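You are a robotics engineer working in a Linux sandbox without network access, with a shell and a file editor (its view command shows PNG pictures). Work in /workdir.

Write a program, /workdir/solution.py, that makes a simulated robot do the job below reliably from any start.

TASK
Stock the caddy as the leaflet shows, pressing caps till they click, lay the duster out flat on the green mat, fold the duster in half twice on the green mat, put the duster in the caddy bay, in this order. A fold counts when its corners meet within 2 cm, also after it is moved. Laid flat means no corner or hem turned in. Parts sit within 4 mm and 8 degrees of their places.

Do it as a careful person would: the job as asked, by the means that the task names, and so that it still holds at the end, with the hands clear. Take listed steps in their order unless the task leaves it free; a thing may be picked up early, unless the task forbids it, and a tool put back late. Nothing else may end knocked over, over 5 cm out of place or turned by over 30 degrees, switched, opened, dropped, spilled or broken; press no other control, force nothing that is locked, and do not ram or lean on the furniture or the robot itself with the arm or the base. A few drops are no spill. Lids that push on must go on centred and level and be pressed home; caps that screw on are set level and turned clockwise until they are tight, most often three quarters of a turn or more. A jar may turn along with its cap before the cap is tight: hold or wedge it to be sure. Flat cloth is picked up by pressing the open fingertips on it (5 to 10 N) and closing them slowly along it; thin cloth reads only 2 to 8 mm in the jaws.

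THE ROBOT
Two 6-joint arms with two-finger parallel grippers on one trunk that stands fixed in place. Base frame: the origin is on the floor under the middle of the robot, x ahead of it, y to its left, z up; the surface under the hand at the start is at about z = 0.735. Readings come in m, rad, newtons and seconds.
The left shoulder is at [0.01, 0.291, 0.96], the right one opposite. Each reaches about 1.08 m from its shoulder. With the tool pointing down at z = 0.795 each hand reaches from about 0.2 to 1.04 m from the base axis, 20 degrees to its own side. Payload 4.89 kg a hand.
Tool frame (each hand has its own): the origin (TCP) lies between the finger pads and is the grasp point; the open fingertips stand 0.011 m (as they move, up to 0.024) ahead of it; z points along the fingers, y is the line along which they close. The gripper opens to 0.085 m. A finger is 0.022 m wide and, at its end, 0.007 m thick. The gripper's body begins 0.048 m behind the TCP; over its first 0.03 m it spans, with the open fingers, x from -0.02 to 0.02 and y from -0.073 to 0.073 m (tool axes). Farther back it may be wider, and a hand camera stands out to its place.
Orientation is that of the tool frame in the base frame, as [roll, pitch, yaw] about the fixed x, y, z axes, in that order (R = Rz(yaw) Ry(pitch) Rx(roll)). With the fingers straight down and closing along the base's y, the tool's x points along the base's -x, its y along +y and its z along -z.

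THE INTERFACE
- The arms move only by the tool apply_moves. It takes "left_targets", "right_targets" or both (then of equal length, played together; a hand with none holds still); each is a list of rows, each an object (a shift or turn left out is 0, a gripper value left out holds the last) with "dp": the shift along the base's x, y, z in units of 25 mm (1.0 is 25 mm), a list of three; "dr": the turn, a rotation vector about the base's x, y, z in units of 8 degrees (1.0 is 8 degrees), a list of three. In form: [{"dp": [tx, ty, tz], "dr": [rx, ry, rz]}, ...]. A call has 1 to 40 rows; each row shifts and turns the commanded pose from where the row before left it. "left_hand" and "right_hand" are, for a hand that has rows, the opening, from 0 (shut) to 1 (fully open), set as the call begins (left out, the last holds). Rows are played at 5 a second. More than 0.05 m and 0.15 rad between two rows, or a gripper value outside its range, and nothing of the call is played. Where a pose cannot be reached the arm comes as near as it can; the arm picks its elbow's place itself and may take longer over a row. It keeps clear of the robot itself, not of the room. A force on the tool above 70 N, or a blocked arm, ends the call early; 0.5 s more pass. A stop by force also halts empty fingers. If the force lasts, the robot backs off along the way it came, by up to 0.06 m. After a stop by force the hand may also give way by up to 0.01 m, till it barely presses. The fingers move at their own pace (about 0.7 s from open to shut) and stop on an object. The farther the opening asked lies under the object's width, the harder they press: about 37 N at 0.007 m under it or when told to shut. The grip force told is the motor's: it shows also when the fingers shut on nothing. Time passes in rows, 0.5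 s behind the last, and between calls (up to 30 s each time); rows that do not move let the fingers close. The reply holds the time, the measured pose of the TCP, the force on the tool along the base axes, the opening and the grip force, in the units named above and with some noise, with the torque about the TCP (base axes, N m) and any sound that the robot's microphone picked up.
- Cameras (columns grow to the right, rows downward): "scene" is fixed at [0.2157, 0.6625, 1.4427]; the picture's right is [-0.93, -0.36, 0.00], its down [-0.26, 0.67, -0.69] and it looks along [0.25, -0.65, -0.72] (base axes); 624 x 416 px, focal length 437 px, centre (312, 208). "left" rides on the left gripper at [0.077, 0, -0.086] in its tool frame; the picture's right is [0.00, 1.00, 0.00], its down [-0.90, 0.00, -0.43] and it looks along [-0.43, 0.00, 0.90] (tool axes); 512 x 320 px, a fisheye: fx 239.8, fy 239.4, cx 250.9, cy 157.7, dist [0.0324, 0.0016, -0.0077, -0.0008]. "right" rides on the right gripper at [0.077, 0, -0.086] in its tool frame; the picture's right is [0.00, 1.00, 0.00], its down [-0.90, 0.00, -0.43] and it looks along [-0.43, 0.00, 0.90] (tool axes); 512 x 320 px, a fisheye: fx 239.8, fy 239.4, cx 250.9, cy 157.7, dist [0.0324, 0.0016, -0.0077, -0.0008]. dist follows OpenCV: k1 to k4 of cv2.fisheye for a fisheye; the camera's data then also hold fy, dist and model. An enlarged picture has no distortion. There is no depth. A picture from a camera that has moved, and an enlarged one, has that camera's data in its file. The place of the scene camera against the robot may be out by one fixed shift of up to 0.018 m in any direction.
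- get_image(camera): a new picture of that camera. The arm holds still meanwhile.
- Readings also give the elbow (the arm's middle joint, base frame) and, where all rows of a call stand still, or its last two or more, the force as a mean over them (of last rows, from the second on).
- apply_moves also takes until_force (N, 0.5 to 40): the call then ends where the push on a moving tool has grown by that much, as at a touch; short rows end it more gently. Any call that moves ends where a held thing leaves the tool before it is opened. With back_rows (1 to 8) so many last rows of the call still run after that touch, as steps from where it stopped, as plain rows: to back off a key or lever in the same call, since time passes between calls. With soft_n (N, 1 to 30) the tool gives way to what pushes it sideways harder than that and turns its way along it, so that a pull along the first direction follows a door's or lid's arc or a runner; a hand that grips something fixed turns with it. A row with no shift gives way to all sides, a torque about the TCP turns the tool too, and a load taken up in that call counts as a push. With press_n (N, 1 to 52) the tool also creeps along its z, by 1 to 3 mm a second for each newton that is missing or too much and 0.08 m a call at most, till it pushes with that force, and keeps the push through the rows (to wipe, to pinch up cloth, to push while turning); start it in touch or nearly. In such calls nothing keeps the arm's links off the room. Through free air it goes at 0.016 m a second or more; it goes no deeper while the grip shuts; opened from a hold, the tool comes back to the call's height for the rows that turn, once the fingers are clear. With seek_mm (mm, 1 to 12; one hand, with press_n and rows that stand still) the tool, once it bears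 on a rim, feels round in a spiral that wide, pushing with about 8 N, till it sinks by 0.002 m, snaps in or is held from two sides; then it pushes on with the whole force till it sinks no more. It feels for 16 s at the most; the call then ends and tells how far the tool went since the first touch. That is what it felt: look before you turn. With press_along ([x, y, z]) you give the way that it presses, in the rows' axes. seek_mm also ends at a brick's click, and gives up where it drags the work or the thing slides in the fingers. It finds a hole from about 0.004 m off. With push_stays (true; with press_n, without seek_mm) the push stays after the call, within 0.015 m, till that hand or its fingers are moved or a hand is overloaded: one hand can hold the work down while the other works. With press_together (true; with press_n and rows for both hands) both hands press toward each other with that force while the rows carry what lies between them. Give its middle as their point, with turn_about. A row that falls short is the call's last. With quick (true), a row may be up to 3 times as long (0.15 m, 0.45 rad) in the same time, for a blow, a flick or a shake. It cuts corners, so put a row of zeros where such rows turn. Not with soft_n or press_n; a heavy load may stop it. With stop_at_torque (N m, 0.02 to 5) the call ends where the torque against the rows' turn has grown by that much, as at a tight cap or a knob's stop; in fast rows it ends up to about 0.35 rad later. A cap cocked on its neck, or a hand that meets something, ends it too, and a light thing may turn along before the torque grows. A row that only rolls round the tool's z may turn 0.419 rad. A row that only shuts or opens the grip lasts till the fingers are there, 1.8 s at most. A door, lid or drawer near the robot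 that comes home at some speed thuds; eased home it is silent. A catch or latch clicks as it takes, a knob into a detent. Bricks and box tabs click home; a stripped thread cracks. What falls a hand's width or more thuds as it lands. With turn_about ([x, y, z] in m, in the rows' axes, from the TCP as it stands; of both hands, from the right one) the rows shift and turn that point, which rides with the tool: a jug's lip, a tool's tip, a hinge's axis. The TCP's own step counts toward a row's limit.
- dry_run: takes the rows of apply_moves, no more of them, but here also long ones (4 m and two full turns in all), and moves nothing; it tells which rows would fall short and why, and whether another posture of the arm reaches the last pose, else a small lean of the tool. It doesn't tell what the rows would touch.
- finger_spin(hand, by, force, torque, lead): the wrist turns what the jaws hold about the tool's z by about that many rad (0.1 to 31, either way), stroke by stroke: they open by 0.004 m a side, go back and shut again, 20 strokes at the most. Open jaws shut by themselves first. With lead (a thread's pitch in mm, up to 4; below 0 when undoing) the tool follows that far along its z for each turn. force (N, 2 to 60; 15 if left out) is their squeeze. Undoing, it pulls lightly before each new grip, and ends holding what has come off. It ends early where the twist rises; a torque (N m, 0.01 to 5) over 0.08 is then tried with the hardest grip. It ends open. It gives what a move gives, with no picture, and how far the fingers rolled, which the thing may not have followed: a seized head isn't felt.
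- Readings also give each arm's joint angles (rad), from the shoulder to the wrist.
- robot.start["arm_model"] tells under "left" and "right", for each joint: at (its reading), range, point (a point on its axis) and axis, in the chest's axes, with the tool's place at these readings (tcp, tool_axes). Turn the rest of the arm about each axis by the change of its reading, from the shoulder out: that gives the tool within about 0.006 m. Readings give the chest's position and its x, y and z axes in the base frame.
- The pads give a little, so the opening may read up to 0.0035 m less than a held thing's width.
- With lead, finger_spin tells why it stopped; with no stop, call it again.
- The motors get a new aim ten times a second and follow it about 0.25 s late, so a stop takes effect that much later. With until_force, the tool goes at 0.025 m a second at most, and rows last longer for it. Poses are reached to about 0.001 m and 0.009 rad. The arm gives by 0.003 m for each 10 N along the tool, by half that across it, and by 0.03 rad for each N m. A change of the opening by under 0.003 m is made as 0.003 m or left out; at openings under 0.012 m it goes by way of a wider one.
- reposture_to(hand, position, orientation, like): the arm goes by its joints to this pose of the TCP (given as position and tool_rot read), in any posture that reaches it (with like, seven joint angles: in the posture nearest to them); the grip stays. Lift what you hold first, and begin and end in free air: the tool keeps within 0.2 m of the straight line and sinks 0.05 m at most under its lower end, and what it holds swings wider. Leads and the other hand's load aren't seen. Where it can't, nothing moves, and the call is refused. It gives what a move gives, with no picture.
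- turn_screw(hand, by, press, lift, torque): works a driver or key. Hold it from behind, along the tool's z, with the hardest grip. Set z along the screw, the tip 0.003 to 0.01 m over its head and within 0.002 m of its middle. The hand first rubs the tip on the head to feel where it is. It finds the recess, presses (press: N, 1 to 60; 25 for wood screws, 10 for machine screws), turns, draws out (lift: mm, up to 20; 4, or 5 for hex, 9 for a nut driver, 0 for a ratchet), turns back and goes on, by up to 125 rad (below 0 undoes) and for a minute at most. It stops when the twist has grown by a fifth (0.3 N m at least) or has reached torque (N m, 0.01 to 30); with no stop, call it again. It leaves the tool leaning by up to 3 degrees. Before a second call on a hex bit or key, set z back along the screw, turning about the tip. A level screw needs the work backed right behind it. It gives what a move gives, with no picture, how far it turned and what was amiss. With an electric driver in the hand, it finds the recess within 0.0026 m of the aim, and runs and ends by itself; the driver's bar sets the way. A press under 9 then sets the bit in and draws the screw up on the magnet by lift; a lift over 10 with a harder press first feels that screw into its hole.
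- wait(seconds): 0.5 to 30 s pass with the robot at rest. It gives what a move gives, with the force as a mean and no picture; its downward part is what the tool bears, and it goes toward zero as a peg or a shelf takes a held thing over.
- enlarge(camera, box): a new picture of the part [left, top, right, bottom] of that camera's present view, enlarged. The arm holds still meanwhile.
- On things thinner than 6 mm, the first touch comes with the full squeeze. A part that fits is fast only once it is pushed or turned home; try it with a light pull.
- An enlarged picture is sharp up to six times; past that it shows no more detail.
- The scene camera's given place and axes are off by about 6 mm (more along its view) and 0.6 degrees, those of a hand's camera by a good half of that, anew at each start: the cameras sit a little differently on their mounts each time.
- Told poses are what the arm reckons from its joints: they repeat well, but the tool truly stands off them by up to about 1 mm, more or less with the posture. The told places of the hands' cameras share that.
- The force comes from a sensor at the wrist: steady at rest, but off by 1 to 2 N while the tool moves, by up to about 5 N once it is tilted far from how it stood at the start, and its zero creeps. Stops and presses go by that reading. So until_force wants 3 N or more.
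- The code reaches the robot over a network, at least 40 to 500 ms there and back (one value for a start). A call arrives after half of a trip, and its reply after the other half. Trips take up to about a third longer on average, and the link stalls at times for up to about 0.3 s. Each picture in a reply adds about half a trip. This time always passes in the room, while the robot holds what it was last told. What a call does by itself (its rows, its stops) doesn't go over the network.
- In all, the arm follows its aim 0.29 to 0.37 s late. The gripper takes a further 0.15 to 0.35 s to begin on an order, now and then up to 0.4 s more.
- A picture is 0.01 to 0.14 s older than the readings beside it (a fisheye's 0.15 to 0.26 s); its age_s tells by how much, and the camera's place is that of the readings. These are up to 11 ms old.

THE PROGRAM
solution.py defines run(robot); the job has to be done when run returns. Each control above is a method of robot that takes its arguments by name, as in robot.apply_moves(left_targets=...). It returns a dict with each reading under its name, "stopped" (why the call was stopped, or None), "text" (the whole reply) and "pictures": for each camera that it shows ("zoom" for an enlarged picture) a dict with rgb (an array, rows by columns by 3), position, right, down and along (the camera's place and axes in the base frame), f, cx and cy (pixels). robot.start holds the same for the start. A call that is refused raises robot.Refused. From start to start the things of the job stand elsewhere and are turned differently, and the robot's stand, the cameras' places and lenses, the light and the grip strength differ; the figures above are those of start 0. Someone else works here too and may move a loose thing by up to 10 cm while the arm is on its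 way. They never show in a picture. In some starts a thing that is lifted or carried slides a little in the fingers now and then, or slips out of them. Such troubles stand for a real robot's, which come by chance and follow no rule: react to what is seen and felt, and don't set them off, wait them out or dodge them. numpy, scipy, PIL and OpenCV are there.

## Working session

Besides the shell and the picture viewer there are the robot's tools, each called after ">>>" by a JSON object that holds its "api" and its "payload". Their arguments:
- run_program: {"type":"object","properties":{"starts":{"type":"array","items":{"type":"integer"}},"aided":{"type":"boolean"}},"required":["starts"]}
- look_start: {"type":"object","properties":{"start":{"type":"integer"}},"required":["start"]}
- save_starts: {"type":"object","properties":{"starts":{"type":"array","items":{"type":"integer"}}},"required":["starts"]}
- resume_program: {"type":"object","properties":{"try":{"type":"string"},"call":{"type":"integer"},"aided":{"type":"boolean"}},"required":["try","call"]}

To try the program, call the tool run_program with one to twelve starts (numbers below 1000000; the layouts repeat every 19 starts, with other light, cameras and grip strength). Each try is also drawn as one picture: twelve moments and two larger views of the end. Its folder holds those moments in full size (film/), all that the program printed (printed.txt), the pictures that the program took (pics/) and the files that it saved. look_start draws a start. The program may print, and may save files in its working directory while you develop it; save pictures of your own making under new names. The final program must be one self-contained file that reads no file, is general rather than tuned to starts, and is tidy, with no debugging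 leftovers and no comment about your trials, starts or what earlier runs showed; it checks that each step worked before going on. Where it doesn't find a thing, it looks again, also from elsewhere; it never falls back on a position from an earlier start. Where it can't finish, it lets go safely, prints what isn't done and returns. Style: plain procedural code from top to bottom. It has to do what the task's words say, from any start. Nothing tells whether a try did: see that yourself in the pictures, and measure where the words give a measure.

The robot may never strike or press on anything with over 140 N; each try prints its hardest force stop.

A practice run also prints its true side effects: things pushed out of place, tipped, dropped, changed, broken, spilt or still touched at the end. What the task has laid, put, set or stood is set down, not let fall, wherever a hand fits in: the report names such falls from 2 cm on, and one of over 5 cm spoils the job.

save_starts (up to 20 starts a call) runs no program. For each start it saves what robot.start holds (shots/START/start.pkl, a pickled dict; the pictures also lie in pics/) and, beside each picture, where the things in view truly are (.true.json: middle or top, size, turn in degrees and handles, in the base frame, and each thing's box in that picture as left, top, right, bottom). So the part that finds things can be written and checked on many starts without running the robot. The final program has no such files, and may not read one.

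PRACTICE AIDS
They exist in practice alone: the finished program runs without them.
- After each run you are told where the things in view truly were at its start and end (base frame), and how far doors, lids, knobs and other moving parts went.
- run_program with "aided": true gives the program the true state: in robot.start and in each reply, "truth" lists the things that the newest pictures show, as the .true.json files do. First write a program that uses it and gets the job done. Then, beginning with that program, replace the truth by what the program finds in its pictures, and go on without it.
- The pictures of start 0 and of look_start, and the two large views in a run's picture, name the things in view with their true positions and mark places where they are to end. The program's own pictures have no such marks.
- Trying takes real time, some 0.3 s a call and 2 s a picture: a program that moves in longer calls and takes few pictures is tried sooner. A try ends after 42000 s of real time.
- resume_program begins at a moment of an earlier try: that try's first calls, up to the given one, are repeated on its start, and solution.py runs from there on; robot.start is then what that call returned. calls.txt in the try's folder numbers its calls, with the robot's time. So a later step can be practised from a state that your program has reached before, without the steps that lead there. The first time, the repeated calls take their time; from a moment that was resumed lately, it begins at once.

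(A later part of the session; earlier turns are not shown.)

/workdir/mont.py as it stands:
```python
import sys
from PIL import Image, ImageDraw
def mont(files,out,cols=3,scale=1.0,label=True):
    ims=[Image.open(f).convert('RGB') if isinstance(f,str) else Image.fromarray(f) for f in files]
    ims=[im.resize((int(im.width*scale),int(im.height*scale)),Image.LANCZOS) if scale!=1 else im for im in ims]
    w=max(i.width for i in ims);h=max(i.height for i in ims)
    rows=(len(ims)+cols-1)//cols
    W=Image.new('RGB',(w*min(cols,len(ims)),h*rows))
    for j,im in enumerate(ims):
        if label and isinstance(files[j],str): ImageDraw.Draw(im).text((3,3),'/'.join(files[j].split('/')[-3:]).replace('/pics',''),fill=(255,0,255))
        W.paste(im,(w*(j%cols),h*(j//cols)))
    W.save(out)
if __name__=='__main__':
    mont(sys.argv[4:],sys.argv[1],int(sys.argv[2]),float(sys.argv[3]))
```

```bash
cd /workdir && cat src/p2_parts.py
```

```text
# ---------------------------------------------------------------- shapes of the rigid things

def turned(*pieces):
    """A round thing as convex pieces, each given by its paint and its (height, radius) steps in mm."""
    circle = np.array([heading(k * np.pi / 12) for k in range(24)])
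    return [(name, np.vstack([r * circle + z * UP for z, r in steps]) / 1000) for name, *steps in pieces]


def block(xs, ys, zs):
    return np.array([[x, y, z] for x in xs for y in ys for z in zs]) / 1000


# lead: how far it slides into its place. grip and waist: where to hold it standing and lying.
PARTS = {
    "bottle": dict(socket=0, lead=0.014, grip=0.058, waist=0.040, width=0.034, shape=turned(
        (None, (0, 17), (22, 17)), ("teal", (22, 17), (60, 17)), (None, (60, 17), (68, 17), (72.5, 13)),
        ("black", (72.5, 6.5), (82, 6.3), (88, 5)))),
    "bottle cap": dict(socket=0, lead=0.016, onto="bottle", seat=0.0725, grip=0.028, waist=0.0125, width=0.027, shape=turned(
        ("teal", (0, 13.3), (21.5, 13.3), (25, 11.5)))),
    "tube": dict(socket=1, lead=0.014, grip=0.055, waist=0.033, width=0.028, shape=turned(
        (None, (0, 14), (23, 14)), ("red", (23, 14), (50, 14)), (None, (50, 14), (57, 14)),
        (None, (57, 11.5), (64, 11.5), (70, 9)))),
    "tube cap": dict(socket=1, lead=0.013, onto="tube", seat=0.057, grip=0.027, waist=0.010, width=0.031, shape=turned(
        ("red", (0, 15.4), (18.5, 15.4), (20, 14.5)))),
    "brush": dict(socket=2, lead=0.014, grip=0.071, waist=0.024, width=0.021, shape=turned(
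        ("brown", (0, 11), (39, 11)), ("brown", (39, 11), (42, 14), (45, 14)), (None, (45, 10.3), (56.5, 10.3)),
        ("black", (56.5, 10.2), (70, 10.2), (79, 9.3)))),
    "brush cap": dict(socket=2, lead=0.035, onto="brush", seat=0.045, grip=0.036, waist=0.020, width=0.028, shape=turned(
        ("green", (0, 14), (37.5, 14), (40, 12.5)))),
    "blower": dict(socket=3, lead=0.014, grip=0.061, waist=0.046, width=0.042, shape=turned(
        ("orange", (0, 13.3), (18, 13.3)),
        ("orange", (18, 13.3), (27, 18.5), (37, 21), (46, 21.5), (56, 19.8), (66, 15), (72.5, 4.5)),
        ("black", (72.5, 4.3), (104, 2)))),
}

# The caddy's own axes start under the middle of the bay, with x toward the sockets.
SOCKETS = np.array([[125.7, 74.0, 6.0], [125.7, 26.0, 6.0], [125.7, -18.2, 6.0], [125.7, -68.3, 6.0]]) / 1000
CADDY = [("blue", block((-101, 101), (-101, 101), (0, 24.8))), ("blue", block((101, 150), (-101, 101), (0, 5))),
         *[("blue", turned((None, (0, radius), (14, radius)))[0][1] + socket)
           for socket, radius in zip(SOCKETS, (21, 18, 15, 17.5))]]

# Ways in which a fit may shift and turn a thing.
SHIFT_X, SHIFT_Y, SHIFT_Z, TURN_X, TURN_Y, TURN_Z = np.eye(6)


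# ---------------------------------------------------------------- fitting shapes to pictures

def thing(shape, place, axes):
    return {"shape": shape, "place": np.array(place, float), "axes": axes}


def nudged(item, change):
    return thing(item["shape"], item["place"] + change[:3], Rotation.from_rotvec(change[3:]).as_matrix() @ item["axes"])


def point_of(item, own):
    return item["place"] + own @ item["axes"].T


def paints_of(item):
    return sorted({name for name, _ in item["shape"] if name})


def mask_of(view, name):
    """Where the picture shows that paint; the lettering on the labels is filled in."""
    if name not in view:
        view[name] = paint(view["colour"], name)
        if name in ("teal", "red"):
            across = 1 + 2 * round(0.0012 * len(view[name]) / view["size"])
            brush = cv2.getStructuringElement(cv2.MORPH_ELLIPSE, (across, across))
            view[name] = cv2.morphologyEx(view[name].astype(np.uint8), cv2.MORPH_CLOSE, brush) > 0
    return view[name]


def beyond(view, item, name, pixels):
    """How far, in mm, each pixel lies outside what the thing would show of that paint."""
    eye = (view["origin"] - item["place"]) @ item["axes"][:, 2]
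    outside = np.full(len(pixels), 1e3)
    for own_name, points in sorted(item["shape"], key=lambda piece: -abs(piece[1][:, 2].mean() - eye)):
        sides = ConvexHull(project(view, point_of(item, points))).equations
        off = (pixels @ sides[:, :2].T + sides[:, 2]).max(1)
        outside = np.minimum(outside, off) if own_name == name else np.maximum(outside, -off)
    depth = (point_of(item, item["shape"][-1][1].mean(0) / 2) - view["origin"]) @ view["axes"][:, 2]
    return outside * 1000 * depth / view["f"]


def borders(view, item, within):
    """For each of the thing's paints, the pixels on that paint's border close to where it is expected."""
    found = []
    for name in paints_of(item):
        mask = mask_of(view, name)
        border = ndimage.binary_dilation(mask) & ~ndimage.binary_erosion(mask, border_value=1)
        pixels = np.argwhere(border)[:, ::-1].astype(float)
        pixels = pixels[np.abs(beyond(view, item, name, pixels)) < within]
        found.append((name, pixels[::1 + len(pixels) // 300]))
    return found


def fit(views, item, freedoms, reach=8.0):
    """Move the thing, in the ways that it is free to, until its outlines lie on those in the pictures."""
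    ways = np.array(freedoms) * [1e-3, 1e-3, 1e-3, 0.02, 0.02, 0.02]
    for within in (reach, reach / 2.5, reach / 6):
        seen = [(view, *border) for view in views for border in borders(view, item, within)]

        def misses(amounts):
            moved = nudged(item, amounts @ ways)
            return np.concatenate([0.05 * amounts, *(beyond(view, moved, name, pixels) for view, name, pixels in seen)])

        best = least_squares(misses, np.zeros(len(ways)), loss="cauchy", f_scale=within / 4, max_nfev=12)
        item = nudged(item, best.x @ ways)
    return item


def pixels_round(view, item):
    corners = project(view, point_of(item, np.vstack([points for _, points in item["shape"]])))
    low, high = corners.min(0), corners.max(0)
    return np.stack(np.meshgrid(*np.linspace(1.2 * low - 0.2 * high, 1.2 * high - 0.2 * low, 48).T), -1).reshape(-1, 2)


def likeness(views, item):
    """From 0 to 1, how well the pictures show the thing at that place."""
    common = either = 0
    for view in views:
        pixels = pixels_round(view, item)
        for name in paints_of(item):
            painted = sample(mask_of(view, name).astype(np.uint8), pixels[None])[0] > 0
            off = beyond(view, item, name, pixels)
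            common += (painted & (off < 0)).sum()
            either += ((off < 0) | (painted & (off < 5))).sum()
    return common / max(either, 1)


def floor_at(point):
    """The height of the table, or of the bay's floor if the point is over it."""
    caddy = bot["caddy"]
    own = (point - caddy["place"]) @ caddy["axes"]
    return caddy["place"][2] + 0.006 if np.abs(own[:2]).max() < 0.096 else TABLE


def lying_axes(way):
    return np.array([-UP, heading(way + np.pi / 2), heading(way)]).T


def lies(item):
    return abs(item["axes"][2, 2]) < 0.7


def middle_of(item):
    return point_of(item, item["shape"][-1][1][:, 2].max() / 2 * UP)


def refit(views, item, reach=8.0):
    """The part fitted anew where it rests, with its likeness."""
    item = fit(views, item, [SHIFT_X, SHIFT_Y, TURN_Z] if lies(item) else [SHIFT_X, SHIFT_Y], reach)
    return dict(item, likeness=likeness(views, item))


def centred_on(view, item, name, pixel):
    """The thing slid along the table until what it shows of that paint is centred on the pixel."""
    pixels = pixels_round(view, item)
    shown = pixels[beyond(view, item, name, pixels) < 0.5]
    if len(shown) == 0:
        return item
    z = middle_of(item)[2]
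    return dict(item, place=item["place"] + on_level(view, pixel, z) - on_level(view, shown.mean(0), z))


def sightings(views, name):
    """Every patch of the part's paint in the first view, taken as that part standing and as that part lying."""
    view, shape = views[0], PARTS[name]["shape"]
    main = next(paint_name for paint_name, _ in shape if paint_name)
    height, radius = shape[-1][1][:, 2].max(), max(points[:, 0].max() for _, points in shape)
    labels, count = ndimage.label(ndimage.binary_closing(mask_of(view, main), iterations=3))
    found = []
    for k in range(1, count + 1):
        pixels = np.argwhere(labels == k)[:, ::-1]
        spot = on_level(view, pixels.mean(0), TABLE + height / 2)
        if not 0.6e-4 < len(pixels) * (length(spot - view["origin"]) / view["f"]) ** 2 < 35e-4:
            continue
        foot = at_height(spot, floor_at(spot))
        guesses = [thing(shape, foot + radius * UP - height / 2 * heading(way), lying_axes(way))
                   for way in np.arange(12) * np.pi / 6]
        upright, *fallen = [centred_on(view, item, main, pixels.mean(0)) for item in [thing(shape, foot, np.eye(3)), *guesses]]
        found += [refit(views, upright), refit(views, max(fallen, key=lambda item: likeness(views, item)))]
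    return found


# ---------------------------------------------------------------- finding the caddy and the parts

def locate_caddy(hand):
    """Look for the caddy from high up; its lettering tells which end is the bay."""
    for x, y in ((0.48, -0.05), (0.50, -0.25), (0.50, 0.15), (0.65, -0.10)):
        spot = np.array([x, y, TABLE])
        colour, places = plan_view(look_from(hand, spot, 0.55, 0.0, 0.15, field=1.5), spot, 0.33, TABLE + 0.015, 0.003)
        blue = largest(ndimage.binary_opening(paint(colour, "blue"), iterations=2))
        if blue.sum() < 1000:
            continue
        spot = places[blue].mean(0)
        view = look_from(hand, spot, 0.48, easy_yaw(hand, spot), 0.1)
        colour, places = plan_view(view, spot, 0.22, TABLE + 0.02, 0.002)
        blue = largest(ndimage.binary_opening(paint(colour, "blue"), iterations=2))
        if blue.sum() < 5000:
            continue
        centre, sides, angle = cv2.minAreaRect((places[blue][:, :2] * 1000).astype(np.float32))
        way = np.radians(angle) + (np.pi / 2 if sides[1] > sides[0] else 0.0)
        ends = [thing(CADDY, at_height(np.array(centre) / 1000, TABLE + 0.001) - 0.0245 * heading(w), spin(w))
                for w in (way, way + np.pi)]
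        letters = np.array([[[u, v, 0.006] for u in np.arange(-0.01, 0.01, 0.001) for v in np.arange(-0.03, 0.03, 0.001)]])
        caddy = min(ends, key=lambda end: sample(mask_of(view, "blue").astype(np.uint8),
                                                 project(view, point_of(end, letters))).sum())
        caddy = fit([view], caddy, [SHIFT_X, SHIFT_Y, TURN_Z], 16.0)
        log("caddy", caddy["place"].round(4), likeness([view], caddy))
        if likeness([view], caddy) > 0.75:
            bot["caddy"] = caddy
            return view
    raise RuntimeError("the caddy is not to be seen")


def calibrate(hand):
    """Find the camera's colour cast, and how it sits on the hand, from several looks at the caddy."""
    views = [locate_caddy(hand)]
    blue = np.median(views[0]["colour"][mask_of(views[0], "blue")], axis=0)
    bot["balance"][hand] = (np.array([0.737, 1.0, 1.328]) * blue[1] / blue).astype(np.float32)
    caddy = bot["caddy"]
    for swing, aside in ((-1.4, 0.06), (-0.4, -0.07), (0.4, 0.07), (1.4, -0.06)):
        yaw = easy_yaw(hand, caddy["place"]) + swing
        spot = point_of(caddy, np.array([0.025, 0.0, 0.0])) + aside * heading(yaw + np.pi / 2) - 0.03 * heading(yaw)
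        views.append(look_from(hand, spot, 0.30, yaw, 0.25, field=1.5))
    spread = np.array([0.003] * 3 + [0.006] * 3 + [0.02, 0.02, 0.0, 0.008, 0.008, 0.2])
    change = np.zeros(12)
    for within in (14.0, 5.0, 2.0):
        seen = [borders(corrected(view, change[:6]), nudged(caddy, change[6:]), within)[0][1] for view in views]

        def misses(amounts):
            moved = nudged(caddy, (amounts * spread)[6:])
            return np.concatenate([0.3 * amounts, *(beyond(corrected(view, (amounts * spread)[:6]), moved, "blue", pixels)
                                                    for view, pixels in zip(views, seen))])

        best = least_squares(misses, change / np.maximum(spread, 1e-9), loss="cauchy", f_scale=within / 4, max_nfev=15)
        change = best.x * spread
    log("calibrated", hand, (change * 1000).round(1), np.median(np.abs(best.fun)).round(2))
    bot["mount"][hand], bot["caddy"] = change[:6], nudged(caddy, change[6:])


def track_caddy():
    """Look at the caddy and fit it anew; False if the picture's blue does not keep to its outline."""
    view = look("right", bot["caddy"]["place"], 0.35)
    caddy = fit([view], bot["caddy"], [SHIFT_X, SHIFT_Y, TURN_Z], 10.0)
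    pixels = np.argwhere(largest(mask_of(view, "blue")))[::17, ::-1].astype(float)
    if len(pixels) < 200:
        return False
    off = beyond(view, caddy, "blue", pixels)
    log("track", ((caddy["place"] - bot["caddy"]["place"]) * 1000).round(1), (off > 2).mean().round(3), (np.abs(off) < 4).mean().round(3))
    if (off > 2).mean() > 0.015 or (np.abs(off) < 4).mean() < 0.01:
        return False
    bot["caddy"] = caddy
    return True


def socket_point(name, height=0.0):
    return point_of(bot["caddy"], SOCKETS[PARTS[name]["socket"]] + height * UP)


def inspect(name, spot):
    """Look at a spot from aslant and from above; the part if it is there, and the view from above."""
    yaw = easy_yaw("right", spot)
    views = [look_from("right", spot, 0.30, yaw, 0.5, field=0.5), look_from("right", spot, 0.33, yaw)]
    rivals = [other for other in PARTS if PARTS[other]["socket"] == PARTS[name]["socket"] and other not in bot["stocked"]]
    found = [(item["likeness"] - 0.02 * lies(item), other, item) for other in rivals for item in sightings(views, other)
             if length((middle_of(item) - spot)[:2]) < 0.035]
    log("inspect", name, [(other, lies(item), round(merit, 2)) for merit, other, item in found])
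    merit, other, item = max(found, key=lambda entry: entry[0], default=(0.0, None, None))
    return (item, views[1]) if other == name and merit > 0.5 else None


def find(name, guess=None):
    """Find a loose part: at the guess, then in the pictures at hand, then in new ones from all round."""
    found = guess is not None and inspect(name, guess)
    if found:
        return found
    lookouts = [(0.55, -0.30, 0.3), (0.38, -0.16, 1.2), (0.72, -0.16, 0.6), (0.72, -0.46, 0.0), (0.38, -0.46, -0.9),
                (0.55, -0.30, -1.2), (0.52, 0.05, 0.9), (0.35, -0.30, 2.0), (0.78, -0.30, 0.3), (0.55, -0.62, -0.5),
                (0.52, 0.25, 1.0), (0.55, -0.10, 2.0)]
    views, tried = list(bot["survey"]), []
    for lookout in [None, *lookouts]:
        if lookout:
            views = [look_from("right", np.array([*lookout[:2], 0.76]), 0.50, lookout[2], 0.55, field=0.85)]
            bot["survey"] = bot["survey"][-5:] + views
        seen = [(item["likeness"] * (0.55 if lies(item) and name != "brush cap" else 1.0), middle_of(item))
                for view in views for item in sightings([view], name)]
        for merit, spot in sorted(seen, key=lambda entry: -entry[0]):
            taken = tried + [socket_point(other, 0.04) for other in bot["stocked"]]
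< truncated lines 293-319 >
...(40, 101, 15), (-22, 0, 22), (-66, -95)),
                  block(range(-40, 41, 20), range(-40, 41, 20), range(-95, -230, -25))])


def crowding(plan, where, opening):
    """How much of the clutter lies under the low parts of a hand at that pose, and how much cloth between its pads."""
    busy, cloth, corner = plan
    reach = opening * 500
    fingers = block((-11, 0, 11), (-reach - 10, -reach, reach, reach + 10), (20, 0, -20))
    points, between = (where[:3] + own @ tool_axes(where).T
                       for own in (np.vstack([fingers, HAND]), block([0], np.linspace(-reach, reach, 31), [0])))
    lowness = np.clip((TABLE + 0.13 - points[:, 2]) / 0.1, 0, 1) ** 2 + 0.1 * (points[:, 2] < TABLE + 0.125)
    return (lowness @ ndimage.map_coordinates(busy, ((corner - points)[:, :2] / 0.003).T, order=1, cval=0.2)
            + 3 * ndimage.map_coordinates(cloth, ((corner - between)[:, :2] / 0.003).T, order=1).sum())


# ---------------------------------------------------------------- stocking the caddy

def grip_on(name, item, yaw, lean):
    if lies(item):
        return pose(point_of(item, PARTS[name]["waist"] * UP) + 0.015 * UP, yaw, lean)
    return pose(at_height(item["place"], floor_at(item["place"]) + PARTS[name]["grip"]), yaw, lean)


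def way_to_grip(name, item, plan, opening):
    """The least crowded yaw that is in reach, with a lean where the upright hand does not get there."""
    easy = easy_yaw("right", item["place"])
    turns = np.arange(-2.2, 2.21, 0.2)
    if lies(item):
        turns = [turn for turn in wrap(bearing(item["axes"][:, 2]) - easy + np.array([0.0, np.pi])) if abs(turn) < 2.7]
    outward = unit(at_height(item["place"] - [0.06, -0.42, 0.0], 0.0)) * (1 if length(item["place"][:2]) > 0.6 else -1)
    for slant in (0.0, 0.25, 0.45):
        ways = [(easy + turn, slant * np.sign(heading(easy + turn) @ outward)) for turn in turns
                if lies(item) or not slant or abs(heading(easy + turn) @ outward) > 0.7]
        ways.sort(key=lambda way: crowding(plan, grip_on(name, item, *way), opening) + 0.05 * abs(way[0] - easy))
        for way in ways[:6]:
            if reachable(*({"right": shifted(grip_on(name, item, *way), rise * UP)} for rise in (0.14, 0.07, 0.0))):
                return way
    raise RuntimeError(f"the {name} is out of reach")


def grasp(name, item, plan):
    """Close the right hand on the part from above and lift it; returns how it sits in the tool's axes."""
    part = PARTS[name]
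    opening = min(OPEN, part["width"] + 0.026)
    yaw, lean = way_to_grip(name, item, plan, opening)
    move({"right": raised(grip_on(name, item, yaw, lean), 0.90)}, jaws={"right": opening})
    stay(["right"], 1)
    item = refit([look("right", middle_of(item), 0.13)], item)
    log("hover", name, round(item["likeness"], 2), "yaw", round(yaw, 1), lean, "crowd", round(crowding(plan, grip_on(name, item, yaw, lean), opening), 2))
    log_error(name, item)
    if item["likeness"] < 0.5:
        return None
    if lies(item):
        yaw += wrap(bearing(item["axes"][:, 2]) - yaw, np.pi)
    goal = grip_on(name, item, yaw, lean)
    move({"right": raised(goal, goal[2] + (0.9 - goal[2]) * 0.7)}, step=0.02)
    there = not feel({"right": goal}, 5) and refit([look("right", middle_of(item), 0.12)], item)
    log("down", there and (round(there["likeness"], 2), ((there["place"] - item["place"]) * 1000).round(1)))
    if there and there["likeness"] > 0.45 and length(there["place"] - item["place"]) < 0.004:
        set_jaws({"right": part["width"] - 0.008})
        log("gripped", gap("right"), bot["now"]["right_grip_force"])
        if holds_part() and gap("right") < part["width"] + 0.004:
            start = here("right")
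            axes = tool_axes(start)
            own = thing(item["shape"], (item["place"] - start[:3]) @ axes * [1, 0, 1], axes.T @ item["axes"])
            kept = move({"right": shifted(start, 0.02 * UP)}, {"right": shifted(start, 0.135 * UP)}, step=0.03)
            return own if kept else None
    set_jaws({"right": opening})
    move({"right": raised(here("right"), CLEAR)})
    return None


def holds_part():
    return bot["now"]["right_grip_force"] > 4 and gap("right") > 0.012


def in_hand(own, where=None):
    where = here("right") if where is None else where
    axes = tool_axes(where)
    return thing(own["shape"], where[:3] + axes @ own["place"], axes @ own["axes"])


def check_hold(name, own):
    """Look whether the held part has slid or swung between the pads; how it sits now, or None if that is unclear."""
    held, start = in_hand(own), here("right")
    axes = tool_axes(start)
    view = look("right", middle_of(held), 0.12)
    swing = [*np.cross(axes[:, 1], held["place"] - start[:3]) * 20, *axes[:, 1]]
    best, merit = held, likeness([view], held) + 0.04
    for freedoms, doubt in (([-SHIFT_Z], 0.0), ([-SHIFT_Z, swing], 0.08)):
        fitted = fit([view], held, freedoms, 10.0)
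        log("hold", round(likeness([view], held), 2), round(likeness([view], fitted), 2), ((middle_of(fitted) - middle_of(held)) @ axes * 1000).round(1), np.degrees(Rotation.from_matrix(fitted["axes"] @ held["axes"].T).as_rotvec() @ axes[:, 1]).round(1), gap("right"))
        if likeness([view], fitted) - doubt > merit:
            best, merit = fitted, likeness([view], fitted)
    log_held(name, held)
    if merit < 0.52:
        return None
    return thing(own["shape"], (best["place"] - start[:3]) @ axes, axes.T @ best["axes"])


def pose_to_set(own, point, yaw):
    """The pose at which the held part stands upright with its foot at the point."""
    axis = own["axes"][:, 2]
    where = pose([0.0, 0.0, 0.0], yaw, np.arctan2(-axis[0], -axis[2]))
    where[:3] = point - in_hand(own, where)["place"]
    return where


def release(width):
    set_jaws({"right": width + 0.016})
    start = here("right")
    move({"right": shifted(start, 0.05 * UP)}, {"right": raised(start, CLEAR)}, step=0.03)


def clear_spots():
    """Free places, each with a yaw, for turning a part over; the freest first."""
    spots = []
    for centre in np.array([[0.50, -0.25, TABLE], [0.48, 0.12, TABLE]]):
        plan = clutter(look_from("right", centre, 0.58, 0.0, field=1.2), centre)
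        for x in np.arange(-0.12, 0.16, 0.03):
            for y in np.arange(-0.15, 0.16, 0.03):
                for yaw in np.arange(-1.5, 2.0, 0.5):
                    spot = centre + [x, y, 0.025]
                    crowd = sum(crowding(plan, pose(spot, yaw, lean), width)
                                for lean, width in ((-0.8, 0.0), (0.0, OPEN), (0.8, 0.04)))
                    spots.append((crowd + 0.1 * length(spot - centre), spot, yaw))
        spots.sort(key=lambda entry: entry[0])
        log("spots", [(round(c, 2), p.round(2), y) for c, p, y in spots[:2]])
        if spots[0][0] < 0.05:
            break
    return [(spot, yaw) for _, spot, yaw in spots[:40]]


def set_aside(name, own, spots, turn_over):
    """Set the held part down in a free place; to turn it over, grip it again aslant and give it a quarter turn."""
    part = PARTS[name]
    sense = -1 if own["axes"][0, 2] > 0.7 else 1

    def leaning(spot, yaw, lean):
        where = pose([0.0, 0.0, 0.0], yaw, sense * lean * np.pi / 4)
        where[:3] = spot - 0.015 * tool_axes(where)[:, 2]
        return {"right": where}

    for spot, yaw in spots:
        if reachable(leaning(spot + 0.15 * UP, yaw, 0), leaning(spot, yaw, -1), leaning(spot + 0.05 * UP, yaw, 1)):
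            break
    else:
        raise RuntimeError(f"there is no room to set the {name} down")
    if not move({"right": pose(at_height(spot, 0.90), yaw)}, {"right": pose(spot + 0.075 * UP, yaw)}):
        return spot
    feel({"right": pose(at_height(spot, TABLE + 0.02), yaw)}, 4)
    spot = at_height(spot, TABLE + max(0.018, part["width"] / 2 + 0.003))
    log("laid", spot.round(4), force("right"), sense)
    set_jaws({"right": part["width"] + 0.008})
    if turn_over and not play(route([leaning(spot, yaw, -k / 4) for k in range(1, 5)], turn=0.1), until_force=10):
        set_jaws({"right": part["width"] - 0.008})
        log("regrip", gap("right"))
        aloft = at_height(spot, TABLE + part["waist"] + 0.025)
        if move(*(leaning(aloft, yaw, k / 2) for k in range(-2, 3)), turn=0.1):
            feel(leaning(at_height(spot, TABLE + 0.008), yaw, 1), 4)
        log("stood", here("right")[2].round(4), force("right"))
    set_jaws({"right": part["width"] + 0.02})
    move({"right": shifted(here("right"), 0.06 * UP - 0.04 * tool_axes(here("right"))[:, 2])},
         {"right": pose(at_height(spot, CLEAR), yaw)}, step=0.03)
    return spot


def open_end_first(item):
    """The lying cap with its axis pointing away from the end that shows the dark bore."""
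    middle, easy = middle_of(item), easy_yaw("right", item["place"])
    flipped = thing(item["shape"], 2 * middle - item["place"], spin(np.pi) @ item["axes"])
    best = (0.0, item)
    for facing, other in ((item, flipped), (flipped, item)):
        toward = bearing(facing["axes"][:, 2])
        if best[0] > 0.8 or not reachable({"right": viewpoint(middle, 0.3, easy, 0.6, toward)}):
            continue
        view = look_from("right", middle, 0.3, easy, 0.6, toward, 0.35)
        facing = refit([view], facing)
        disc = np.array([[[x, y, 0.0] for x in (-0.004, -0.002, 0.0, 0.002) for y in (-0.003, 0.0, 0.003)]])
        end, side = [np.median(sample(view["colour"], project(view, points)).max(-1))
                     for points in (point_of(facing, disc), middle + 0.013 * UP + disc)]
        log("end", round(facing["likeness"], 2), round(end / side, 2))
        best = max(best, (facing["likeness"], facing if end < 0.52 * side else other), key=lambda entry: entry[0])
    return best[1]


def pick_up(name, guess):
    """Get the part into the right hand, upright; returns how it sits there."""
    for _ in range(8):
        item, view = find(name, guess)
        guess = middle_of(item)
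        plan = clutter(view, guess, item)
        if lies(item) and "onto" in PARTS[name]:
            item = open_end_first(item)
        spots = clear_spots() if lies(item) else None
        own = grasp(name, item, plan)
        if own and spots:
            guess = set_aside(name, own, spots, True)
        elif own:
            return own
    raise RuntimeError(f"the {name} can't be picked up")


def row_yaw():
    """A yaw at which the fingers close across the row of sockets."""
    easy = easy_yaw("right", bot["caddy"]["place"])
    return easy + wrap(bearing(bot["caddy"]["axes"][:, 1]) - easy, np.pi)


def hover_over_socket(name, own):
    """Carry the part over its socket and see where the caddy is now; False if the part is lost on the way."""
    for _ in range(3):
        start = here("right")
        over = pose_to_set(own, at_height(socket_point(name), 0.875), row_yaw())
        if not move({"right": shifted(start, UP * max(0.0, over[2] - start[2]))}, {"right": over}, ease=0.3):
            return False
        stay(["right"], 1)
        if track_caddy():
            return True
        locate_caddy("right")
    raise RuntimeError("the caddy can't be made out")


def put_in(name, own):
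    """Set the held part into its socket, or the held cap onto its part; False if it is lost or won't go in."""
    part = PARTS[name]
    seat = part.get("seat", 0.0)
    for aside in ((0.0, 0.0), (0.0, 0.0), (0.003, 0.0), (-0.003, 0.0), (0.0, 0.003), (0.0, -0.003)):
        own = hover_over_socket(name, own) and check_hold(name, own)
        if not own:
            return False
        log_caddy(name)
        goal = pose_to_set(own, socket_point(name, seat) + spin(row_yaw()) @ [*aside, 0.0], row_yaw())
        if not move({"right": shifted(goal, (part["lead"] + 0.012) * UP)}, step=0.03):
            return False
        feel({"right": shifted(goal, -0.004 * UP)}, 4)
        log("touch", ((here("right") - goal)[:3] * 1000).round(1), force("right"))
        for _ in range(5):
            before = here("right")[2]
            if before - goal[2] < 0.002 or not holds_part():
                break
            stay(["right"], 4, press_n=10, soft_n=1, press_along=[0.0, 0.0, -1.0])
            log("ease", ((here("right") - goal)[:3] * 1000).round(1), force("right"))
            if before - here("right")[2] < 0.0003:
                break
        if not holds_part():
            return False
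        if here("right")[2] - goal[2] < 0.45 * part["lead"]:
            release(part["width"])
            return True
    return False


def press_cap(name):
    """Push on the cap's top with the shut fingertips, harder each time, until it clicks."""
    top = pose(socket_point(name, PARTS[name]["seat"] + PARTS[name]["shape"][-1][1][:, 2].max() + 0.024), row_yaw())
    move({"right": shifted(top, 0.05 * UP)}, {"right": shifted(top, 0.014 * UP)}, jaws={"right": 0.006}, step=0.03)
    clicks = bot["clicks"]
    feel({"right": shifted(top, -0.006 * UP)}, 4)
    for newtons in (25, 35, 45, 52, 52):
        stay(["right"], 5, press_n=newtons)
        log("press", newtons, ((here("right") - top)[:3] * 1000).round(1), force("right"))
        if bot["clicks"] > clicks or here("right")[2] < top[2] - 0.005:
            break
    move({"right": shifted(here("right"), 0.05 * UP)}, step=0.03)


def in_place(name):
    """Look across the row of sockets: does the part stand in its place?"""
    part = PARTS[name]
    easy = easy_yaw("right", bot["caddy"]["place"])
    across = easy + wrap(bearing(bot["caddy"]["axes"][:, 0]) - easy, np.pi)
    go_and_face("right", socket_point(name, 0.04), 0.30, across, 0.5)
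    if not track_caddy():
        locate_caddy("right")
        go_and_face("right", socket_point(name, 0.04), 0.30, across, 0.5)
    expected = thing(part["shape"], socket_point(name, part.get("seat", 0.0)), bot["caddy"]["axes"])
    view = look("right", middle_of(expected), 0.14)
    seen = refit([view], expected)
    log("in place?", name, round(seen["likeness"], 2), ((seen["place"] - expected["place"]) * 1000).round(1))
    return seen["likeness"] > 0.5 and length(seen["place"] - expected["place"]) < 0.004


def stock_caddy():
    for name, part in PARTS.items():
        guess = None
        for _ in range(8):
            own = pick_up(name, guess)
            clicks = bot["clicks"]
            if put_in(name, own) and in_place(name):
                break
            guess = set_aside(name, own, clear_spots(), "onto" in part) if holds_part() else None
        else:
            raise RuntimeError(f"the {name} won't go into its place")
        for _ in range(3 if "onto" in part else 0):
            press_cap(name)
            log("CLICKS", bot["clicks"] - clicks)
            if bot["clicks"] > clicks or not in_place(name):
                break
        if "onto" in part and bot["clicks"] == clicks:
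            print(f"not done: the {name} did not click")
        bot["stocked"].append(name)
        log_placed(name)
```

```bash
cd /workdir && sed -n 290,322p src/p2_parts.py; cat ed.py; cat steps.sh lg.sh f2.py; nproc
```

```text
                for view in views for item in sightings([view], name)]
        for merit, spot in sorted(seen, key=lambda entry: -entry[0]):
            taken = tried + [socket_point(other, 0.04) for other in bot["stocked"]]
            if merit < 0.35 or any(length((spot - other)[:2]) < 0.025 for other in taken):
                continue
            tried.append(spot)
            found = spot[0] > 0.15 and length(spot[:2] - [0.06, -0.42]) < 0.92 and inspect(name, spot)
            if found:
                return found
    raise RuntimeError(f"the {name} is not to be found")


def clutter(view, centre, item=None):
    """Blurred plans of what stands round the centre, leaving out the given part, and of the duster."""
    colour, places = plan_view(view, centre, 0.42, TABLE + 0.01, 0.003)
    _, saturation, brightness = tint(colour)
    level = np.log(brightness + 10)
    edges = ndimage.maximum_filter(level, 3) - ndimage.minimum_filter(level, 3) > 0.25
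    mat = ndimage.binary_dilation(paint(colour, "mat"), iterations=2)
    seen = ndimage.binary_erosion(brightness > 0, iterations=3)
    busy = (edges | (saturation > 0.45) | paint(colour, "blue") | paint(colour, "black")) & ~mat & seen
    if item:
        whole = dict(item, shape=[("any", points) for _, points in item["shape"]])
        busy &= beyond(view, whole, "any", project(view, places).reshape(-1, 2)).reshape(busy.shape) > 7
    log_picture("clutter", colour * (1 - 0.6 * busy[..., None]))
    return ndimage.gaussian_filter(busy + 0.2 * ~seen, 2.5), ndimage.gaussian_filter(1.0 * paint(colour, "yellow"), 1.0), places[0, 0]


# The gripper's knuckles, body and camera, in the tool's axes.
HAND = np.vstack([block((-20, 0, 20), range(-70, 71, 14), (-48, -70)), block(range(40, 101, 15), (-22, 0, 22), (-66, -95)),
                  block(range(-40, 41, 20), range(-40, 41, 20), range(-95, -230, -25))])


def sub(s,a,b,new):
    i=s.index(a); j=s.index(b,i) if b else len(s); return s[:i]+new+s[j:]
def rep(s,a,b):
    assert s.count(a)==1,(a,s.count(a)); return s.replace(a,b)
#!/bin/bash
# steps.sh RUNPREFIX : one line per start with the duster steps
for d in runs/$1*; do echo -n "${d##*start}: "; python3 - $d <<'P'
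import sys,re
out=[];share=''
for l in open(sys.argv[1]+'/log.txt'):
    m=re.match(r'\[(\d+) w(\d+) c(\d+)\] (.*)',l)
    if not m: continue
    t=re.sub(r'np\.float64\(([^)]*)\)',r'\1',m[4]); w=t.split(); last=m
    if t.startswith('folded?'): share=w[3].lstrip('0')
    elif w[0]=='STAGE': out.append(f"|c{m[3]} {share} S{w[1]}")
    elif w[0]=='pinched': out.append('p'+','.join(str(round(float(x)*1e4)) for x in re.findall(r'\[([0-9., ]+)\]',t)[0].split(',')))
    elif w[0]=='HELD': out.append(('L' if w[2]=='True' else 'T')+w[3].lstrip('0')+'@'+m[3])
    elif w[0]=='straddled': out.append('str'+str(round(float(w[1])*1e4)))
    elif w[0]=='span': out.append('sp'+w[1][2:])
    elif w[0]=='edge': out.append(w[2])
    elif w[0]=='corner': out.append(w[3][0]+str(round(float(w[2])*1e3)))
    elif w[0]=='scooped': out.append('s'+w[1][0].upper()+str(round(float(w[-1])*1e4)))
    elif w[0] in('STOP','TROUBLE','DONE','FAILED'): out.append(w[0]+m[3])
    elif w[0]=='SPREAD': out.append('SPREAD'+w[1])
print(' '.join(out),f"t{last[1]} w{int(last[2])//60}m")
P
done
#!/bin/bash
# lg.sh RUNGLOB PATTERN [maxlines]
for d in runs/$1*; do echo "== $d"; grep -E "$2" $d/log.txt | sed -E 's/np.False_/U/g; s/np.True_/L/g; s/np.float(64|32)//g; s/array//g; s/ +/ /g; s/\[ /[/g; s/ \]/]/g; s/^\[([0-9]+) w[0-9]+ (c[0-9]+)\]/\2/' | cut -c1-${W:-170} | tail -${3:-60}; done
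# f2.py RUN : corner offsets (mm) along the folding steps
import sys,glob,re,numpy as np
for d in sorted(glob.glob(f'runs/{sys.argv[1]}*')):
    on=False; last=None; out=[]
    for l in open(d+'/log.txt'):
        m=re.match(r'\[(\d+) w(\d+) c(\d+)\] +(.*)',l)
        if not m: continue
        t=m[4]; w=t.split()
        if w[0]=='T' and w[1] in('view','released'):
            k=np.array(eval(t[t.index('[['):])); D=np.linalg.norm(k[:,None]-k[None],axis=-1)
            if D.max()<70:
                s=f"c{m[3]} {w[1]} top{w[3][2:]} max{D.max():.0f} nb{[round(D[i,(i+1)%4]) for i in range(4)]} {(k-[*k.mean(0)[:2].round(),737 if w[1]=='view' else k[:,2].min()]).astype(int).tolist()}"
            elif np.sort(D.ravel())[7]<45 and D.max()>270:
                p=[(i,j) for i in range(4) for j in range(i) if D[i,j]<45]; p.sort(key=lambda q:k[q[0],0])
                s=f"c{m[3]} strip top{w[3][2:]} "+' '.join(f"{(i,j)}{(k[i]-k[j])[:2].tolist()} z{k[i,2]-737},{k[j,2]-737}" for i,j in p)
            else: on=False; continue
            on=True
            if s.split(' ',1)[1]!=last: out.append(s)
            last=s.split(' ',1)[1]
        elif on and (w[0]=='folded?' and '[' in t or w[0] in('heights','scooped','straddled','DONE')):
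            s=re.sub(r' +',' ',t).replace('folded? ','F').replace('share ','').replace('.]',']').replace('. ',' ')
            if s not in out[-1]: out[-1]+=' | '+s
    print('==',d); print('\n'.join(o.replace(', ',',') for o in out))
2
```

```bash
cd /workdir && ls runs | tail -30 | tr '\n' ' '; cat vw.py sv.py; W=230 ./lg.sh 057_start34 "inspect|hover|gripped|laid|regrip|stood|STOP|T err" 40
```

```text
056_start37 057_start21 057_start26 057_start27 057_start29 057_start30 057_start31 057_start34 057_start36 057_start42 057_start44 057_start51 057_start52 058_start0 059_start13 059_start14 059_start17 059_start18 059_start26 059_start30 059_start5 059_start6 059_start8 059_start9 060_start0 061_start0 062_start0 063_start0 064_start0 065_start0 import pickle,glob,cv2,numpy as np
from mont import mont
import solution as S
def load(f,mount=None):
    d=pickle.load(open(f,'rb')); d['rgb']=cv2.imdecode(d['png'],1); d['colour']=d['rgb'].astype(np.float32); d['file']=f
    hand=min(('left','right'),key=lambda h:np.linalg.norm(np.array(d['now'][h+'_position'])-d['position'])); d['hand']=hand
    d['colour']=d['colour']*d['balance'][hand]
    return S.corrected(d,d['mount'][hand] if mount is None else mount)
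def views(run,tag=''):
    return [v for v in map(load,sorted(glob.glob(f'runs/{run}/views/*.pkl'))) if v['tag'].startswith(tag)]
RUNS=[r.split('/')[-1] for r in sorted(glob.glob('runs/013_*'))]
import sys,pickle,cv2,numpy as np
from mont import mont
# sv.py cols size RUN:n,n,n RUN:n ...
cols,size=int(sys.argv[1]),int(sys.argv[2]); ims=[]
for a in sys.argv[3:]:
    run,ns=a.split(':')
    for n in ns.split(','):
        d=pickle.load(open(f'runs/{run}/views/{int(n):03d}.pkl','rb')); im=cv2.resize(cv2.imdecode(d['png'],1),(size,size),interpolation=cv2.INTER_AREA)
        cv2.putText(im,run.split('start')[-1]+':'+n,(4,14),0,0.45,(255,0,255),1); ims.append(im)
mont(ims,'v/b.png',cols)
== runs/057_start34
c66 inspect bottle [('bottle', U, (0.75)), ('bottle', L, (0.17)), ('bottle cap', U, (0.26)), ('bottle cap', L, (0.31))]
c70 hover bottle 0.71 yaw 1.4 0.0 crowd 0.02
c70 T err [-0.4 0.1 0.] 0
c74 gripped 0.0327 22.7
c76 STOP stopped in row 11 (right hand): the held thing left the tool; the commanded pose is now the measured one
c84 inspect bottle []
c92 inspect bottle [('bottle', U, (0.27)), ('bottle', L, (0.39)), ('bottle cap', U, (0.89)), ('bottle cap', L, (0.79))]
c108 inspect bottle [('bottle', U, (0.23)), ('bottle', L, (0.73)), ('bottle cap', U, (0.66)), ('bottle cap', L, (0.69))]
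c120 hover bottle 0.81 yaw 0.7 -0.0 crowd 7.36
c120 T err [4. 4.5 0.] 90
c124 gripped 0.0323 22.1
c128 laid [0.54 0.21 0.755] [-0.1 0.4 0.5] 1
c131 regrip 0.0327
c133 stood 0.7936 [0.4 0.1 2.9]
c144 inspect bottle [('bottle', U, (0.5)), ('bottle', L, (0.25)), ('bottle cap', U, (0.28)), ('bottle cap', L, (0.3))]
c152 inspect bottle []
c160 inspect bottle []
c168 inspect bottle [('bottle', U, (0.24)), ('bottle', L, (0.4)), ('bottle cap', U, (0.89)), ('bottle cap', L, (0.79))]
c185 inspect bottle [('bottle', U, (0.49)), ('bottle', L, (0.19)), ('bottle cap', U, (0.28)), ('bottle cap', L, (0.28))]
c235 inspect bottle [('bottle', U, (0.49)), ('bottle', L, (0.22)), ('bottle cap', U, (0.26)), ('bottle cap', L, (0.28))]
```

```bash
cd /workdir && ls runs/057_start34/views | tr '\n' ' ' | cut -c1-400; python3 sv.py 3 330 057_start34:104,108,120,123,140,144
```

```text
005.pkl 009.pkl 013.pkl 017.pkl 021.pkl 025.pkl 029.pkl 034.pkl 038.pkl 042.pkl 046.pkl 050.pkl 054.pkl 058.pkl 062.pkl 066.pkl 070.pkl 073.pkl 080.pkl 084.pkl 088.pkl 092.pkl 096.pkl 100.pkl 104.pkl 108.pkl 112.pkl 116.pkl 120.pkl 123.pkl 139.pkl 144.pkl 148.pkl 152.pkl 156.pkl 160.pkl 164.pkl 168.pkl 172.pkl 176.pkl 180.pkl 185.pkl 189.pkl 193.pkl 197.pkl 201.pkl 205.pkl 209.pkl 213.pkl 217.pkl Traceback (most recent call last):
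  File "/workdir/sv.py", line 8, in <module>
    d=pickle.load(open(f'runs/{run}/views/{int(n):03d}.pkl','rb')); im=cv2.resize(cv2.imdecode(d['png'],1),(size,size),interpolation=cv2.INTER_AREA)
                  ~~~~^^^^^^^^^^^^^^^^^^^^^^^^^^^^^^^^^^^^^^^^^^^
FileNotFoundError: [Errno 2] No such file or directory: 'runs/057_start34/views/140.pkl'
```

View /workdir/v/b.png

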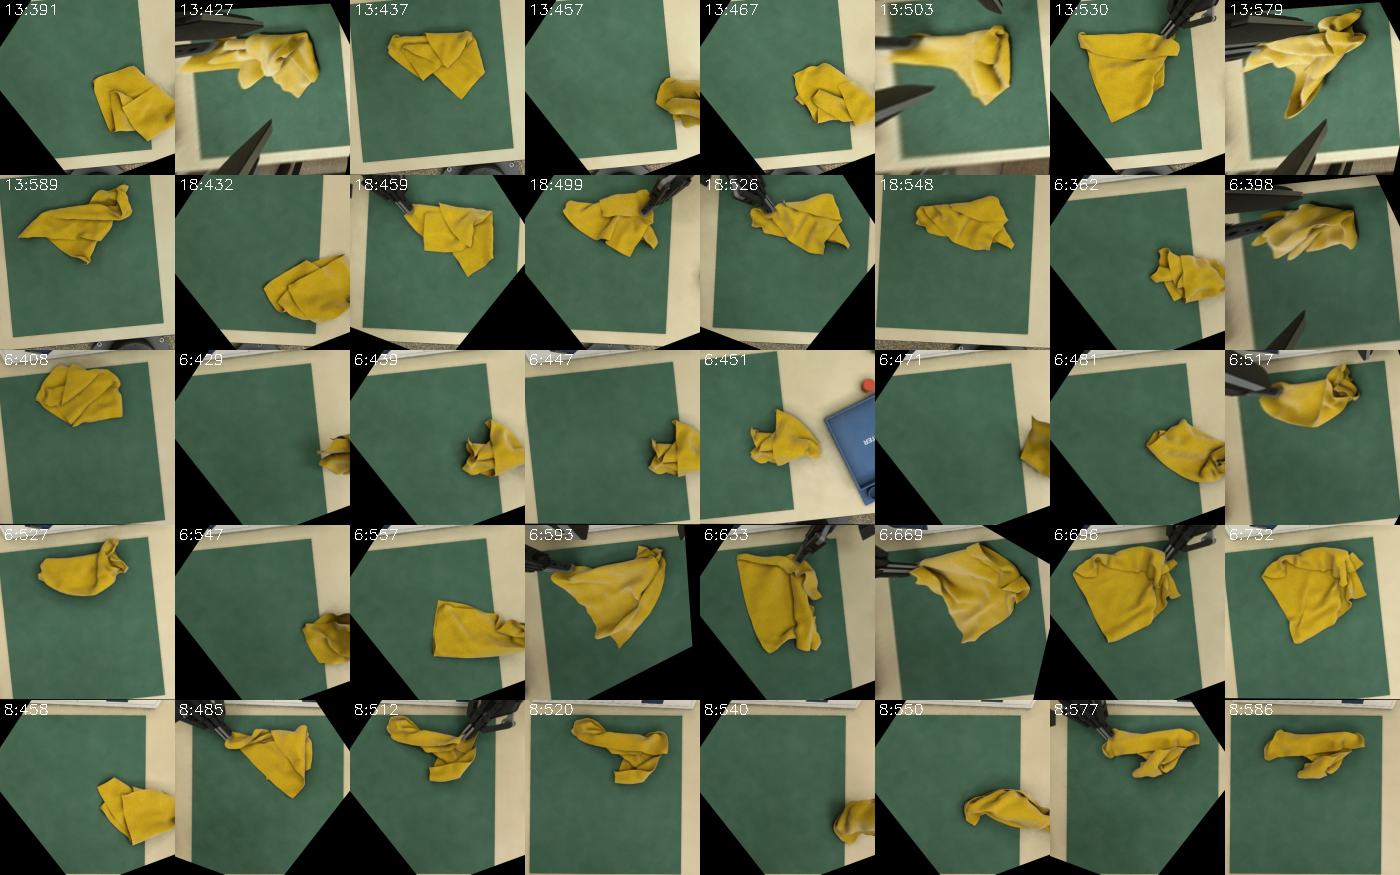

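```bash
cd /workdir && python3 sv.py 3 300 057_start34:104,108,120,123,139,144
```

```text
(no output)
```

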